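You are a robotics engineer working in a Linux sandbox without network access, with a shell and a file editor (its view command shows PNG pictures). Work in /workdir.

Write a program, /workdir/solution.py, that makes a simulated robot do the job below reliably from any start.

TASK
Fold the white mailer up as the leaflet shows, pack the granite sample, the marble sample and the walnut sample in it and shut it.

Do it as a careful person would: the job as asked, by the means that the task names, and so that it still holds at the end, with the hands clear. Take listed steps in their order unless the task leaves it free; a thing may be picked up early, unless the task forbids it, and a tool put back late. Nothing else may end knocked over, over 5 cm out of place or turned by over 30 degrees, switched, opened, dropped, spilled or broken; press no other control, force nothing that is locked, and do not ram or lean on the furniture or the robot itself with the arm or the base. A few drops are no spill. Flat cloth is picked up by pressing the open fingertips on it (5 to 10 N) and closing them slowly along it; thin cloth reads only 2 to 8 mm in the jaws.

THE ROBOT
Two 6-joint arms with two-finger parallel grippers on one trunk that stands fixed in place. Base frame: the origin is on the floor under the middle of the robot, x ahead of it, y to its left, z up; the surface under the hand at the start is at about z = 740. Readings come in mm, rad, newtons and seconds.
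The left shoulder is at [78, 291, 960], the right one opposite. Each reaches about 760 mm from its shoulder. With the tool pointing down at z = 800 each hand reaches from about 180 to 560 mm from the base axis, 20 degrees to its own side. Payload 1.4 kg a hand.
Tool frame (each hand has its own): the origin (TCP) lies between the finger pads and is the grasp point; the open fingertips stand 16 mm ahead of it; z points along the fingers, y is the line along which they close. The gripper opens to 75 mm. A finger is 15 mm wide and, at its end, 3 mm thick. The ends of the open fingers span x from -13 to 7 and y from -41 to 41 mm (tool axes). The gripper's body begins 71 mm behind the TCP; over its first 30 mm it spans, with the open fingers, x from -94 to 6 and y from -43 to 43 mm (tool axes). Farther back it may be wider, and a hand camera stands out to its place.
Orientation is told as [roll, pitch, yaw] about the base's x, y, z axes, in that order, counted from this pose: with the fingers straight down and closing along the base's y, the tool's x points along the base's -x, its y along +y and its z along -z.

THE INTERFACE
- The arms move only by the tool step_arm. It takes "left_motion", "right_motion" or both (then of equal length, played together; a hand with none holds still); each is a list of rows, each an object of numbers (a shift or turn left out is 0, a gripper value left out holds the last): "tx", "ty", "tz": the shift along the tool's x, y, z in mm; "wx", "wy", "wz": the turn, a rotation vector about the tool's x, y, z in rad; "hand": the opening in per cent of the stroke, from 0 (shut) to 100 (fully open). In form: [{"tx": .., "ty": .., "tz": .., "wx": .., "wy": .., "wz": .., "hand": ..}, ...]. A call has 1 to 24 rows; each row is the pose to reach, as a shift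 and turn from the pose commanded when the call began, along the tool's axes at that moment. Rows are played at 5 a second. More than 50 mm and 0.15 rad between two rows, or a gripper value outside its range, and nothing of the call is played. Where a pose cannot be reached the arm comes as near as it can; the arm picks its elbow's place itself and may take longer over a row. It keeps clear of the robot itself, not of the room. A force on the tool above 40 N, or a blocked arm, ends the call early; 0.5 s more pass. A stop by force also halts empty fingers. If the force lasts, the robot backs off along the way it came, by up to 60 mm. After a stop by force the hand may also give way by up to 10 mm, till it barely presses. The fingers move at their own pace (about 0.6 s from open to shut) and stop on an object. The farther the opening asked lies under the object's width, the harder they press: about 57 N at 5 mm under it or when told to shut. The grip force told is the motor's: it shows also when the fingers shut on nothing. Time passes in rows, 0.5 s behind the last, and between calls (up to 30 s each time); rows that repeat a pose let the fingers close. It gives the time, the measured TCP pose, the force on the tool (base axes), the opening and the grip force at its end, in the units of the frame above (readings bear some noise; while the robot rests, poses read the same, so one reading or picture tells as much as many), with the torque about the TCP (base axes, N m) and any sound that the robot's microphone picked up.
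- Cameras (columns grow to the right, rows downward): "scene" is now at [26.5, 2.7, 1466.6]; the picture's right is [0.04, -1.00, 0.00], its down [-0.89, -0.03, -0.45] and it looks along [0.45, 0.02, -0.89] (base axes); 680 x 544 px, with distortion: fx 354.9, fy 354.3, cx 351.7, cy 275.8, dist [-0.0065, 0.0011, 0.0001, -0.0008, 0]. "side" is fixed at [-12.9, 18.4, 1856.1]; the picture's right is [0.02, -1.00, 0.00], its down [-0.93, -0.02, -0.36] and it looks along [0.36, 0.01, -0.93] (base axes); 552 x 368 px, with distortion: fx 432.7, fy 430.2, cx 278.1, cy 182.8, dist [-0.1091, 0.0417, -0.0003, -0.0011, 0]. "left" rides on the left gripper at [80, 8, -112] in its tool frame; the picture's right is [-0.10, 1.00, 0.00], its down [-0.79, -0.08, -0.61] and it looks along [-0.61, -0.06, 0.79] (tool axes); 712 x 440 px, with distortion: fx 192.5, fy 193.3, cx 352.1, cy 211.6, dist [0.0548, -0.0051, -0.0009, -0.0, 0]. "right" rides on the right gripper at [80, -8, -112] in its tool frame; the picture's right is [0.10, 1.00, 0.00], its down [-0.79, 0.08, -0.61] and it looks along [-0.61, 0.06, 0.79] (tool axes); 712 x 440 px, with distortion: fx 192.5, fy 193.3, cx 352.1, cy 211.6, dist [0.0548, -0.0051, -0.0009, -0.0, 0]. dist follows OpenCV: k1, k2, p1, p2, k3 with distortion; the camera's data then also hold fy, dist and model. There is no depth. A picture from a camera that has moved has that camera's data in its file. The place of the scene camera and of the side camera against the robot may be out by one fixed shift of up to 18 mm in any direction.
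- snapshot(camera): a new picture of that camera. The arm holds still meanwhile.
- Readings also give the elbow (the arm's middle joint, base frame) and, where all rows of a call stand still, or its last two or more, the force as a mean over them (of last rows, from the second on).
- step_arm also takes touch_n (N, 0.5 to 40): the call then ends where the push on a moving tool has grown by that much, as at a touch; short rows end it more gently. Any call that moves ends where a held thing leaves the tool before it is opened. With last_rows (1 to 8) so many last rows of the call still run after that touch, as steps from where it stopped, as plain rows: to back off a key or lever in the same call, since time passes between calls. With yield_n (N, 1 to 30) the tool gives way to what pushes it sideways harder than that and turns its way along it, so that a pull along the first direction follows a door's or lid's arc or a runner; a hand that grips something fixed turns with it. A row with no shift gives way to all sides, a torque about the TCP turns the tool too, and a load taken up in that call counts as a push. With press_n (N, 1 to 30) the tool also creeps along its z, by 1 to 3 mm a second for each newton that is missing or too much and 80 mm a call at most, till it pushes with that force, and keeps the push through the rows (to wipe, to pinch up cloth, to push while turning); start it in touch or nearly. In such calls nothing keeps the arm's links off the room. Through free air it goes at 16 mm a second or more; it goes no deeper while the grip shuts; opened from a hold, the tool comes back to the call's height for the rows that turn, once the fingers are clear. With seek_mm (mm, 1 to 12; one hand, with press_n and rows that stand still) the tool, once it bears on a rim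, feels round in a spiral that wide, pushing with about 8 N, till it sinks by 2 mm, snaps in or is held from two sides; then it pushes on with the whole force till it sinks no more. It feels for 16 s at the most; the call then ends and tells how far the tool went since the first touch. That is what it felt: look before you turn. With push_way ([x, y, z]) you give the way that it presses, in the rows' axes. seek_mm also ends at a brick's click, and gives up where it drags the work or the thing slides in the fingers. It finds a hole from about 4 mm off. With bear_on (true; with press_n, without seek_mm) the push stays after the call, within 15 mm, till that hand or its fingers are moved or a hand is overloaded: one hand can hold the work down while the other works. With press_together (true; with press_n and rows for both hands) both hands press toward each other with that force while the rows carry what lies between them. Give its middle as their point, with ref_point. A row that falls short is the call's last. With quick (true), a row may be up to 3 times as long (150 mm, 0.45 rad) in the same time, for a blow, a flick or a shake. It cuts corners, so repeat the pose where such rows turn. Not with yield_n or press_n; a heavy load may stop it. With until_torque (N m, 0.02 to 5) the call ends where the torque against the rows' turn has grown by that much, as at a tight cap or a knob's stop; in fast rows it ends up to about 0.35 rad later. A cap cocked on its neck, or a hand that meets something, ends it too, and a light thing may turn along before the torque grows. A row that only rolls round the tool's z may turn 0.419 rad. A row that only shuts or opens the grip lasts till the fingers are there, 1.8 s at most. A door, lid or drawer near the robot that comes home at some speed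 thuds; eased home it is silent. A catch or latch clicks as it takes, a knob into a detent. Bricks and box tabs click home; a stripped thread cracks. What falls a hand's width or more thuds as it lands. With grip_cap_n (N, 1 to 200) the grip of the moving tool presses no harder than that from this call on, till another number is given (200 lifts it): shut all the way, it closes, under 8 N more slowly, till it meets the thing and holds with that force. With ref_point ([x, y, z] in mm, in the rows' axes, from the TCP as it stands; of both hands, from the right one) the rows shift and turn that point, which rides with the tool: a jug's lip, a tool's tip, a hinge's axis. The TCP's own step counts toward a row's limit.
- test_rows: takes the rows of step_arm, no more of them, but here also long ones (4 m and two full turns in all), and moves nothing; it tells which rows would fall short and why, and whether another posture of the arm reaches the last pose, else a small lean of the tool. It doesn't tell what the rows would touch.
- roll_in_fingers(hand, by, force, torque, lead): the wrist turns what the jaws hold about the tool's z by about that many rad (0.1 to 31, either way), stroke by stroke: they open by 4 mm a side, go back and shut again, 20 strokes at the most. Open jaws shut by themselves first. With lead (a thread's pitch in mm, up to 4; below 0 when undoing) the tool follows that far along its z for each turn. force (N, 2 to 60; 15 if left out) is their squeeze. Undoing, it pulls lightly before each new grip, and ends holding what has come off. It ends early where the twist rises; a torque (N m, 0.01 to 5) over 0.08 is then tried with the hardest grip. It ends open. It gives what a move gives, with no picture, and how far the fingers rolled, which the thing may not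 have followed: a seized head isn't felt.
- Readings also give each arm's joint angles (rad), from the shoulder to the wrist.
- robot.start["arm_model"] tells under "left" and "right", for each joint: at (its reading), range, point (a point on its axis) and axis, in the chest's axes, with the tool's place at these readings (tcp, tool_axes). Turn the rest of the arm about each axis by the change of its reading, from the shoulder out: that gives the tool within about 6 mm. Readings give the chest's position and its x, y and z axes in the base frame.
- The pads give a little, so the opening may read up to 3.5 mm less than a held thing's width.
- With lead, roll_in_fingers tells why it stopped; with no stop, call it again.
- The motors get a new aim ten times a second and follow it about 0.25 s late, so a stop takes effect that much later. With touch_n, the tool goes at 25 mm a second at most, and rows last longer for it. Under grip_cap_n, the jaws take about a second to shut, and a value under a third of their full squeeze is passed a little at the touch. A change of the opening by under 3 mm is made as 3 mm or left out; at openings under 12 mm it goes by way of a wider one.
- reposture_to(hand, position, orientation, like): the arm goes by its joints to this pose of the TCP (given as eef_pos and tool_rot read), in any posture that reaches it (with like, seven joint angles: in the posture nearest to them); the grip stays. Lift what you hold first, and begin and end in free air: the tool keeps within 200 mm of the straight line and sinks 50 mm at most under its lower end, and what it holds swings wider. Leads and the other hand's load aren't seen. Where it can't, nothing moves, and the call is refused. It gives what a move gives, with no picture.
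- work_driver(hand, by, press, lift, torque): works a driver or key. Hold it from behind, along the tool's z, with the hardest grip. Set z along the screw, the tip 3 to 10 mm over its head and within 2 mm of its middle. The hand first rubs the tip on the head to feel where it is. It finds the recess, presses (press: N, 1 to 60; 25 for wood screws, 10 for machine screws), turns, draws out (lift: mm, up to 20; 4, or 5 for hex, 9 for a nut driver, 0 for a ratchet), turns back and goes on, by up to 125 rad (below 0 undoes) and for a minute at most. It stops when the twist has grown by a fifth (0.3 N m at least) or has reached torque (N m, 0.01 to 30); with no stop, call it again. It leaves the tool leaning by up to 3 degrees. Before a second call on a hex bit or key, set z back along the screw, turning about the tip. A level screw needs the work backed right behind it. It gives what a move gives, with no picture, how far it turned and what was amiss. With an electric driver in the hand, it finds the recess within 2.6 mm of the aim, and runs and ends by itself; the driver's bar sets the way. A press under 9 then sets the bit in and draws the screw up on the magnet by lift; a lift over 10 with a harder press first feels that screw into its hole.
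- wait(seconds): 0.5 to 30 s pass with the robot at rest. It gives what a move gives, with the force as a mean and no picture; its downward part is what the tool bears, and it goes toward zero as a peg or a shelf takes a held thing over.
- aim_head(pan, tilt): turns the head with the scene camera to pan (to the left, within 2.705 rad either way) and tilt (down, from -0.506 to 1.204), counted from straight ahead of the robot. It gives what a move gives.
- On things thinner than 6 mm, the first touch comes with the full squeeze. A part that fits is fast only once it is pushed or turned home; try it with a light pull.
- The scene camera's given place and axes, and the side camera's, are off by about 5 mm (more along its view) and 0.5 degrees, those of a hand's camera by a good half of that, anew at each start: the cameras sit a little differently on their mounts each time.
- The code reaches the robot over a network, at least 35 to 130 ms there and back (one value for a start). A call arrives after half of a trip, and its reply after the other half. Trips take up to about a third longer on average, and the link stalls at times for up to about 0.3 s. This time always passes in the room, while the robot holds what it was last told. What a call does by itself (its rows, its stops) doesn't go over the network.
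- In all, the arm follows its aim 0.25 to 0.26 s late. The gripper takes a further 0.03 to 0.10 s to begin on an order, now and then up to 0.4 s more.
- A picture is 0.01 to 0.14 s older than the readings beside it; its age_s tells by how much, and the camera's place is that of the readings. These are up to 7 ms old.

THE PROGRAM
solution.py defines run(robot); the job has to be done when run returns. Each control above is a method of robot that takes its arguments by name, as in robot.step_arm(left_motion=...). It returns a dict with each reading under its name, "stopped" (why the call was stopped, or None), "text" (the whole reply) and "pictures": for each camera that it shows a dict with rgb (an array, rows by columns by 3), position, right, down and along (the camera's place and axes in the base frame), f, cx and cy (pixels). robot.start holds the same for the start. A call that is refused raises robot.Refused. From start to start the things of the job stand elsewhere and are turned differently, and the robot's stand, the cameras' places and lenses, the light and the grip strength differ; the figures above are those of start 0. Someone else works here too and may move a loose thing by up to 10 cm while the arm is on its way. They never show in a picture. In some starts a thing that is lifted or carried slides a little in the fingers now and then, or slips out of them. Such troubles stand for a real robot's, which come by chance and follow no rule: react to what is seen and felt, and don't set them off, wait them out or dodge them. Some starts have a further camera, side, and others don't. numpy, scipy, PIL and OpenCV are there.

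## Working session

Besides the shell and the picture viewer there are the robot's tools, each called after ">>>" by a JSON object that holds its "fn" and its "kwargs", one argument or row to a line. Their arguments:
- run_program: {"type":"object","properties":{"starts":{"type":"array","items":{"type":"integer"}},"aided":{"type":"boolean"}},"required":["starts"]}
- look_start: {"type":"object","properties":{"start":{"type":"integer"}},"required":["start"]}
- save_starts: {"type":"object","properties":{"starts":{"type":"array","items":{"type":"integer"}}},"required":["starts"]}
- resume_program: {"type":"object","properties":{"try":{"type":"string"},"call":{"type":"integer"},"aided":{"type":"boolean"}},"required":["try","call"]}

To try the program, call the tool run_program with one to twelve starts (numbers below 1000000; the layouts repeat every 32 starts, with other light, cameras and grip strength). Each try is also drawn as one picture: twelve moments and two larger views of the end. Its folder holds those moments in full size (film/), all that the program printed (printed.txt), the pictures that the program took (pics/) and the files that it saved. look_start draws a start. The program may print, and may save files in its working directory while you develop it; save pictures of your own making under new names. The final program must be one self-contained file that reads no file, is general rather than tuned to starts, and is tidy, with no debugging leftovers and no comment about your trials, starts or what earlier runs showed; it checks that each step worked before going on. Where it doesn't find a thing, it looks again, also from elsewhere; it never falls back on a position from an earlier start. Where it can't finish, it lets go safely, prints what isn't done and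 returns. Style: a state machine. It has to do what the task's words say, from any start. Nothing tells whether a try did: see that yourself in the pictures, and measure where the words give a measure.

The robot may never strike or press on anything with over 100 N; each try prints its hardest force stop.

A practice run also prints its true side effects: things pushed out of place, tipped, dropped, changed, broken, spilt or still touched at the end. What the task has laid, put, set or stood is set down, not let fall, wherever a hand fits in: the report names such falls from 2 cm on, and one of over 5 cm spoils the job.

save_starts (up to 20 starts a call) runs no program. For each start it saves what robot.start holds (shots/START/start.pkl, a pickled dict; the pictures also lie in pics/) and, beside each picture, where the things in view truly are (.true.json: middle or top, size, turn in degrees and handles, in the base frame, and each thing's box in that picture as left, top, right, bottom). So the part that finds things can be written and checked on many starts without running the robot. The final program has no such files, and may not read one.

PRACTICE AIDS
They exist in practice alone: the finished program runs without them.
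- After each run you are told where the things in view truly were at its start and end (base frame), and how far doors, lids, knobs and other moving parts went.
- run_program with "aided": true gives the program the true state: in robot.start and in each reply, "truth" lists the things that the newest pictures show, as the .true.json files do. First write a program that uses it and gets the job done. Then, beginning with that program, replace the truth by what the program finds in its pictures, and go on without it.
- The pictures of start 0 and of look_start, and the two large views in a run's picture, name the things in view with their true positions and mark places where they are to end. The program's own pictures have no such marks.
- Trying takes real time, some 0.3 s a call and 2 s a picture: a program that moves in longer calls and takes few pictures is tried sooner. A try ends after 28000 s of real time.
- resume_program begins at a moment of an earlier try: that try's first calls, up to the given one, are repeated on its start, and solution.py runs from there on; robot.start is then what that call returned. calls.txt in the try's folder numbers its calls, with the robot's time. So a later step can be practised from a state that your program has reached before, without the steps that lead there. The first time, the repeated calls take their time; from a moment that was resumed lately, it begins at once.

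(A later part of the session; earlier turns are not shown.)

View /workdir/view/a.png

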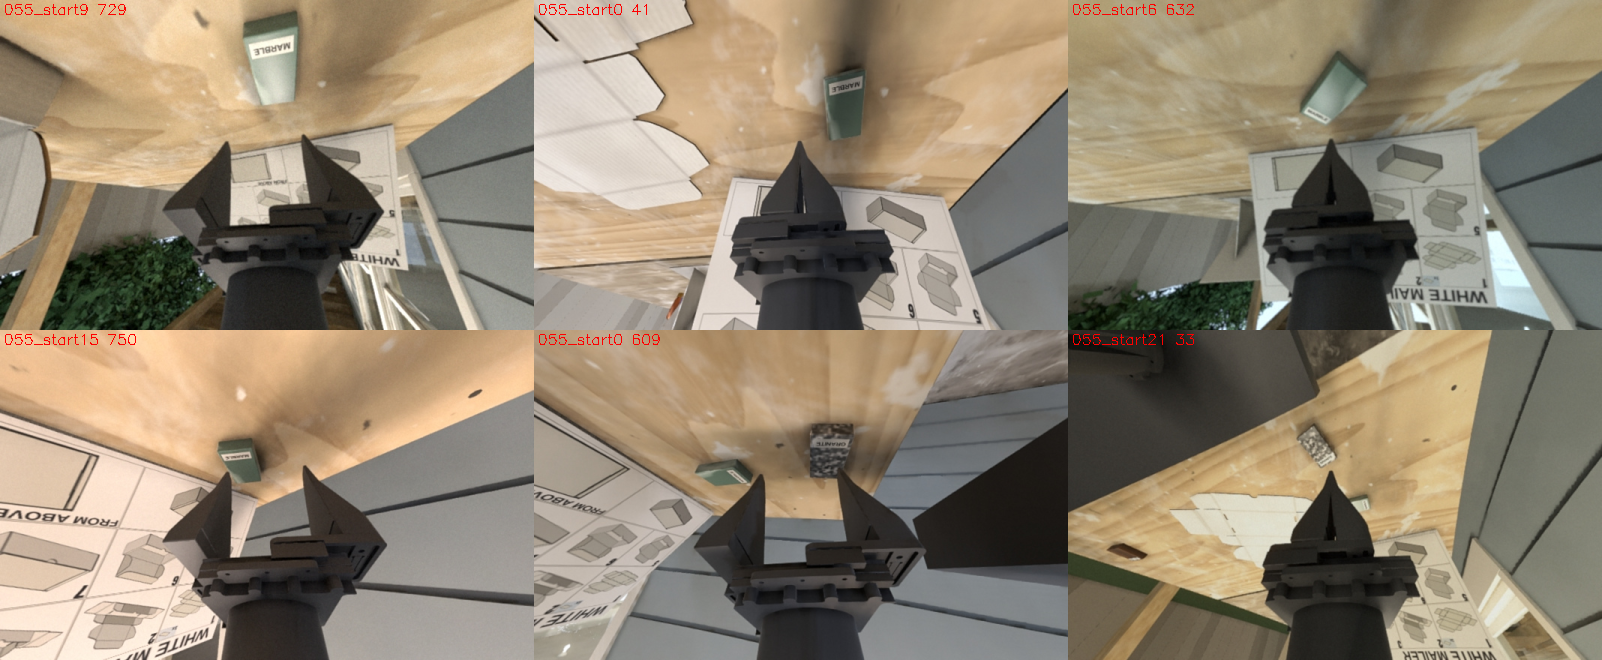

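```bash
cd /workdir; wc -l dev/lib/*.py
```

```text
   249 dev/lib/a_kin.py
   134 dev/lib/b_rig.py
   121 dev/lib/c_box.py
   331 dev/lib/d_see.py
   120 dev/lib/e_bench.py
   567 dev/lib/f_fold.py
   275 dev/lib/g_carry.py
   250 dev/lib/h_job.py
   108 dev/lib/x_dev.py
  2155 total
```

```bash
cd /workdir/dev; cat lib/e_bench.py; cat V.py L.py
```

```text
# ---------------------------------------------------------------- the bench and the samples

SAMPLES = "granite", "marble", "walnut"
SAMPLE_CORNERS = vec(*[(x, y, z) for x in (-40, 40) for y in (-22, 22) for z in (0, 18)])
CELL = 5.0
MAP_X, MAP_Y = np.arange(50, 1000, CELL), np.arange(-750, 750, CELL)


def ramp(values, low, high):
    return np.clip((values - low) / (high - low), 0, 1).astype(np.float32)


def covered(picture, mailer, grid, margin, within=np.inf):
    """Which points of a grid are in line with the mailer (or, within 1, behind it), with a margin of so many cells."""
    depth = card_depth(mailer.frames(), picture.place, grid.reshape(-1, 3)).min(0).reshape(grid.shape[:2])
    return cv2.dilate((depth < within).astype(np.uint8), np.ones((2 * margin + 1,) * 2)) > 0


def tints(picture, mailer, grid):
    """How much darker, bluer and greener than the bench's wood a picture is at the points of a grid."""
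    middle = table_grid(np.arange(320, 620, 12.0), np.arange(-480, 480, 12.0))
    bare = picture.shows(middle) & ~covered(picture, mailer, middle, 1)
    wood = np.median(picture.from_above(picture.logs, middle)[bare if bare.sum() > 20 else ...].reshape(-1, 3), axis=0)
    red, green, blue = np.moveaxis(picture.from_above(picture.logs, grid) - wood, -1, 0)
    return -green, blue - red, green - red


class Bench:
    """The bench's front edge, and how far each place on it is from the leaflet and from its other edges."""

    def __init__(self, picture, mailer):
        grid = table_grid(MAP_X, MAP_Y)
        dark, blue, _ = tints(picture, mailer, grid)
        seen = picture.shows(grid) & ~covered(picture, mailer, grid, 3)
        wood = (blue < 0.16) & (dark < 0.55)
        middle = seen & (np.abs(grid[..., 1]) < 450)
        share = (middle & wood & (dark < 0.4)).sum(1) / np.maximum(middle.sum(1), 1)
        self.front = MAP_X[np.argmax(np.cumsum((0.5 - share) * (MAP_X < 420)))] + CELL / 2
        other = (seen & ~wood & (grid[..., 0] > self.front + 10)).astype(np.uint8)
        other = cv2.morphologyEx(cv2.medianBlur(other, 3), cv2.MORPH_OPEN, np.ones((13, 13)))
        self.distances = cv2.distanceTransform(1 - other, cv2.DIST_L2, 5) * CELL

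    def room(self, points):
        cells = np.clip((points[..., :2] - [MAP_X[0], MAP_Y[0]]) / CELL + 0.5, 0, vec(*self.distances.shape) - 1)
        return self.distances[cells[..., 0].astype(int), cells[..., 1].astype(int)]


# A sample's middle, on the surface that it lies on, and the way (degrees) of its long side.
Sample = namedtuple("Sample", "p yaw")


def sample_looks(picture, mailer, grid, kind):
    """How much each point of a grid looks like that sample, how much like any thing, and whether it is seen."""
    dark, blue, green = tints(picture, mailer, grid)
    if kind == "marble":
        own = ramp(green, 0.14, 0.24)
    elif kind == "walnut":
        own = ramp(blue / 3 - green, 0.02, 0.05) * ramp(dark, -0.1, 0.15) * ramp(blue, 0.42, 0.3)
    else:
        grain = cv2.GaussianBlur(np.abs(picture.bright - cv2.medianBlur(picture.bright, 5)), (0, 0), 1.5)
        own = ramp(picture.from_above(grain, grid), 0.008, 0.03) * ramp(blue, 0.08, 0.18) * ramp(green, 0.22, 0.16)
    thing = np.where(covered(picture, mailer, grid, 1), np.maximum(own, ramp(dark, 0.5, 0.9)),
                     np.maximum.reduce([own, ramp(dark, 0.2, 0.7), ramp(blue, 0.06, 0.24)]))
    steep = np.linalg.norm(grid - picture.place, axis=-1) < 2.2 * (picture.place[2] - TABLE)
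    return own, thing, (steep & picture.shows(grid) & ~covered(picture, mailer, grid, 0, 1)).astype(np.float32)


def sample_shape(picture, sample, cell, size):
    """The sample as a picture shows it, in a square grid at half its height."""
    corners = SAMPLE_CORNERS @ turn(EZ, sample.yaw).T + sample.p
    rays = corners - picture.place
    flat = picture.place + rays * ((sample.p[2] + 9 - picture.place[2]) / rays[:, 2:]) - sample.p
    shape = np.zeros((size, size), np.uint8)
    outline = cv2.convexHull(((flat[:, 1::-1] / cell + size // 2) * 16).astype(np.int32))
    return cv2.fillConvexPoly(shape, outline, 1, shift=4).astype(np.float32)


def locate_sample(pictures, mailer, kind, near, reach=30):
    """The sample of that kind within reach of a place, and how sure that is (0 to 1)."""
    cell, half = 2.0, 32
    offsets = np.arange(-half - reach // 2, half + reach // 2 + 1) * cell
    grid = table_grid(near[0] + offsets, near[1] + offsets, near[2] + 9)
    looks = [sample_looks(picture, mailer, grid, kind) for picture in pictures]
    best = -np.inf, None, 0.0
    for yaw in range(0, 180, 4):
        score = own_sum = seen_sum = 0
        for picture, (own, thing, seen) in zip(pictures, looks):
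            shape = sample_shape(picture, Sample(near, yaw), cell, 2 * half + 1)
            rim = cv2.dilate(shape, np.ones((9, 9))) - shape
            score += cv2.matchTemplate((own / 2 + thing - 0.45) * seen, shape - rim, cv2.TM_CCORR)
            own_sum += cv2.matchTemplate(own * seen, shape - rim, cv2.TM_CCORR) / shape.sum()
            seen_sum += cv2.matchTemplate(seen, shape, cv2.TM_CCORR) / shape.sum()
        i, j = np.unravel_index(score.argmax(), score.shape)
        if score[i, j] > best[0]:
            found = Sample(vec(*grid[i + half, j + half, :2], near[2]), yaw)
            best = score[i, j], found, own_sum[i, j] / max(seen_sum[i, j], 0.8)
    return best[1:]


def search_sample(pictures, mailer, bench, kind):
    """The sample of that kind, wherever on the bench the pictures show it, or None."""
    grid = table_grid(MAP_X, MAP_Y, TABLE + 9)
    total, count = 0, 0
    for picture in pictures:
        own, _, seen = sample_looks(picture, mailer, grid, kind)
        total, count = total + own * seen, count + seen
    own = total / np.maximum(count, 1)
    score = cv2.GaussianBlur(own, (0, 0), 3) - cv2.GaussianBlur(own, (0, 0), 9)
    beyond = grid[..., 0] - bench.front
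    score *= (beyond > 15 - 40 * (bench.front < 210)) & (beyond < 600) & (np.abs(grid[..., 1]) < 560)
    score *= bench.room(grid) > 0
    tried = []
    for _ in range(3):
        i, j = np.unravel_index(score.argmax(), score.shape)
        tried.append(locate_sample(pictures, mailer, kind, vec(MAP_X[i], MAP_Y[j], TABLE)))
        score *= np.linalg.norm(grid - grid[i, j], axis=-1) > 50
    sample, sure = max(tried, key=lambda pair: pair[1])
    return sample if sure > 0.38 else None
# helpers for looking at dev logs
exec(open('/workdir/dev/L.py').read())
src=open('/workdir/dev/lib/x_dev.py').read(); exec(src[src.index('def plain'):src.index('def _picture')])
np.set_printoptions(precision=1,suppress=True,linewidth=200)
_L={}
def load(run):
    if run not in _L: _L[run]=pickle.load(open(glob.glob(f'/workdir/runs/{run}*')[0]+'/log.pkl','rb')) if '_start' not in run else pickle.load(open(f'/workdir/runs/{run}/log.pkl','rb'))
    return _L[run]
def job_at(run,n):
    """job, picture, truth of picture call n"""
    L=load(run); e=next(e for e in L['pics'] if e['n']>=n); s=rich(e['state']); job=Job(Rob(s['reply'])); restore(job,s)
    k=[k for k in L['saves'] if k<=e['n']]
    b=rich(L['saves'][max(k)][1])['bench'] if k else None
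    if b: restore(job,s|dict(bench=b))
    d=dict(e['pic']); d['rgb']=cv2.imdecode(d['png'],1)[:,:,::-1]
    return job,Picture(d,job.rig,getattr(job.rig,e['cam'],None)),e['truth']
def trace(run,a,b,arms='lr',base=False):
    L=load(run)
    for t in L['trace']:
        if a<=t[1][0]<=b:
            n,k,r,aims=rich(t); job=job_at(run,max([e['n'] for e in L['pics'] if e['n']<=n] or [n]))[0]; job.rig.take(r); out=f'{n}'
            nxt=[rich(u)[3] for u in L['trace'] if u[1][0]>n][:1] or [aims]
            for h,(aim,trim) in zip(job.hands,nxt[0]):
                if h.arm.name[0] in arms:
                    A,o=(np.eye(3),vec(0,0,740)) if base else (h.axes,job.mailer.origin)
                    out+=f' {h.arm.name[0]} aim{(aim.p-o)@A} at{(h.arm.pose().p-o)@A} F{(h.arm.force@A).round().astype(int)} g{h.arm.gap:.0f}'
            print(out)
def crop(p,im,centre,w,h,sc):
    c=(p.project(centre)*sc).astype(int); im=cv2.copyMakeBorder(im,h,h,w,w,0); return im[c[1]+h//2:c[1]+h//2+h,c[0]+w//2:c[0]+w//2+w]
def view(run,ns,w=400,h=300,sc=2,cols=3,edges=True,at=(0,20,40)):
    ims=[]
    for n in ns:
        job,p,T=job_at(run,n); s=sc*(1 if p.arm else 1.6)
        im=draw(p,job.mailer,s) if edges else cv2.resize(p.rgb[:,:,::-1],None,fx=s,fy=s,interpolation=cv2.INTER_CUBIC)
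        ims.append(crop(p,im,job.mailer.at(*at),w,h,s)); cv2.putText(ims[-1],str(n),(3,14),0,.5,(0,0,255))
    sheet(ims,cols)
# load the library for offline work
import glob,pickle,time,json,sys
for f in sorted(glob.glob('/workdir/dev/lib/[a-w]_*.py')): exec(compile(open(f).read(),f,'exec'))
np.set_printoptions(precision=2,suppress=True,linewidth=170)
class Rob:
    def __init__(s,st): s.start=st
def pic_of(rig,e):
    d=dict(e['pic']); d['rgb']=cv2.imdecode(d['png'],1)[:,:,::-1]; rig.take(e['read'])
    return Picture(d,rig,getattr(rig,e['cam'],None))
def draw(p,m,sc=2,reach=1.5):
    im=cv2.resize(p.rgb[:,:,::-1],None,fx=sc,fy=sc,interpolation=cv2.INTER_CUBIC); e=Edges(p,m); o,f=e.measure(reach)
    for uv,ok,r in zip(e.pixels,f,e.ridge): cv2.circle(im,tuple(((uv+.5)*sc-.5).round().astype(int).tolist()),1,((255,120,0) if r else (0,200,0)) if ok else (0,0,255),-1)
    return im
def sheet(ims,cols,name='a'):
    h=max(i.shape[0] for i in ims); w=max(i.shape[1] for i in ims)
    ims=[cv2.copyMakeBorder(i,0,h-i.shape[0],0,w-i.shape[1],0) for i in ims]; cols=min(cols,len(ims))
    while len(ims)%cols: ims.append(ims[0]*0)
    cv2.imwrite(f'/workdir/view/{name}.png',np.vstack([np.hstack(ims[i:i+cols]) for i in range(0,len(ims),cols)]))
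def start(s): return pickle.load(open(f'/workdir/shots/{s}/start.pkl','rb'))
def start_truth(s):
    T=json.load(open(glob.glob(f'/workdir/shots/{s}/pics/*scene.true.json')[0])); T=T if isinstance(T,list) else T.get('things',T)
    return {t['name']:t for t in T}
TN={'front wall':'front','back wall':'back','lid':'lid','tuck flap':'tuck'}
for e in('left ','right '): TN.update({e+'front ear':e+'front ear',e+'back ear':e+'back ear',e+'outer wall':e+'outer',e+'wall top':e+'top',e+'inner wall':e+'inner',e+'lid wing':e+'wing'})
def short(n): return ''.join(w[0] for w in n.split()) if ' ' in n else n
```

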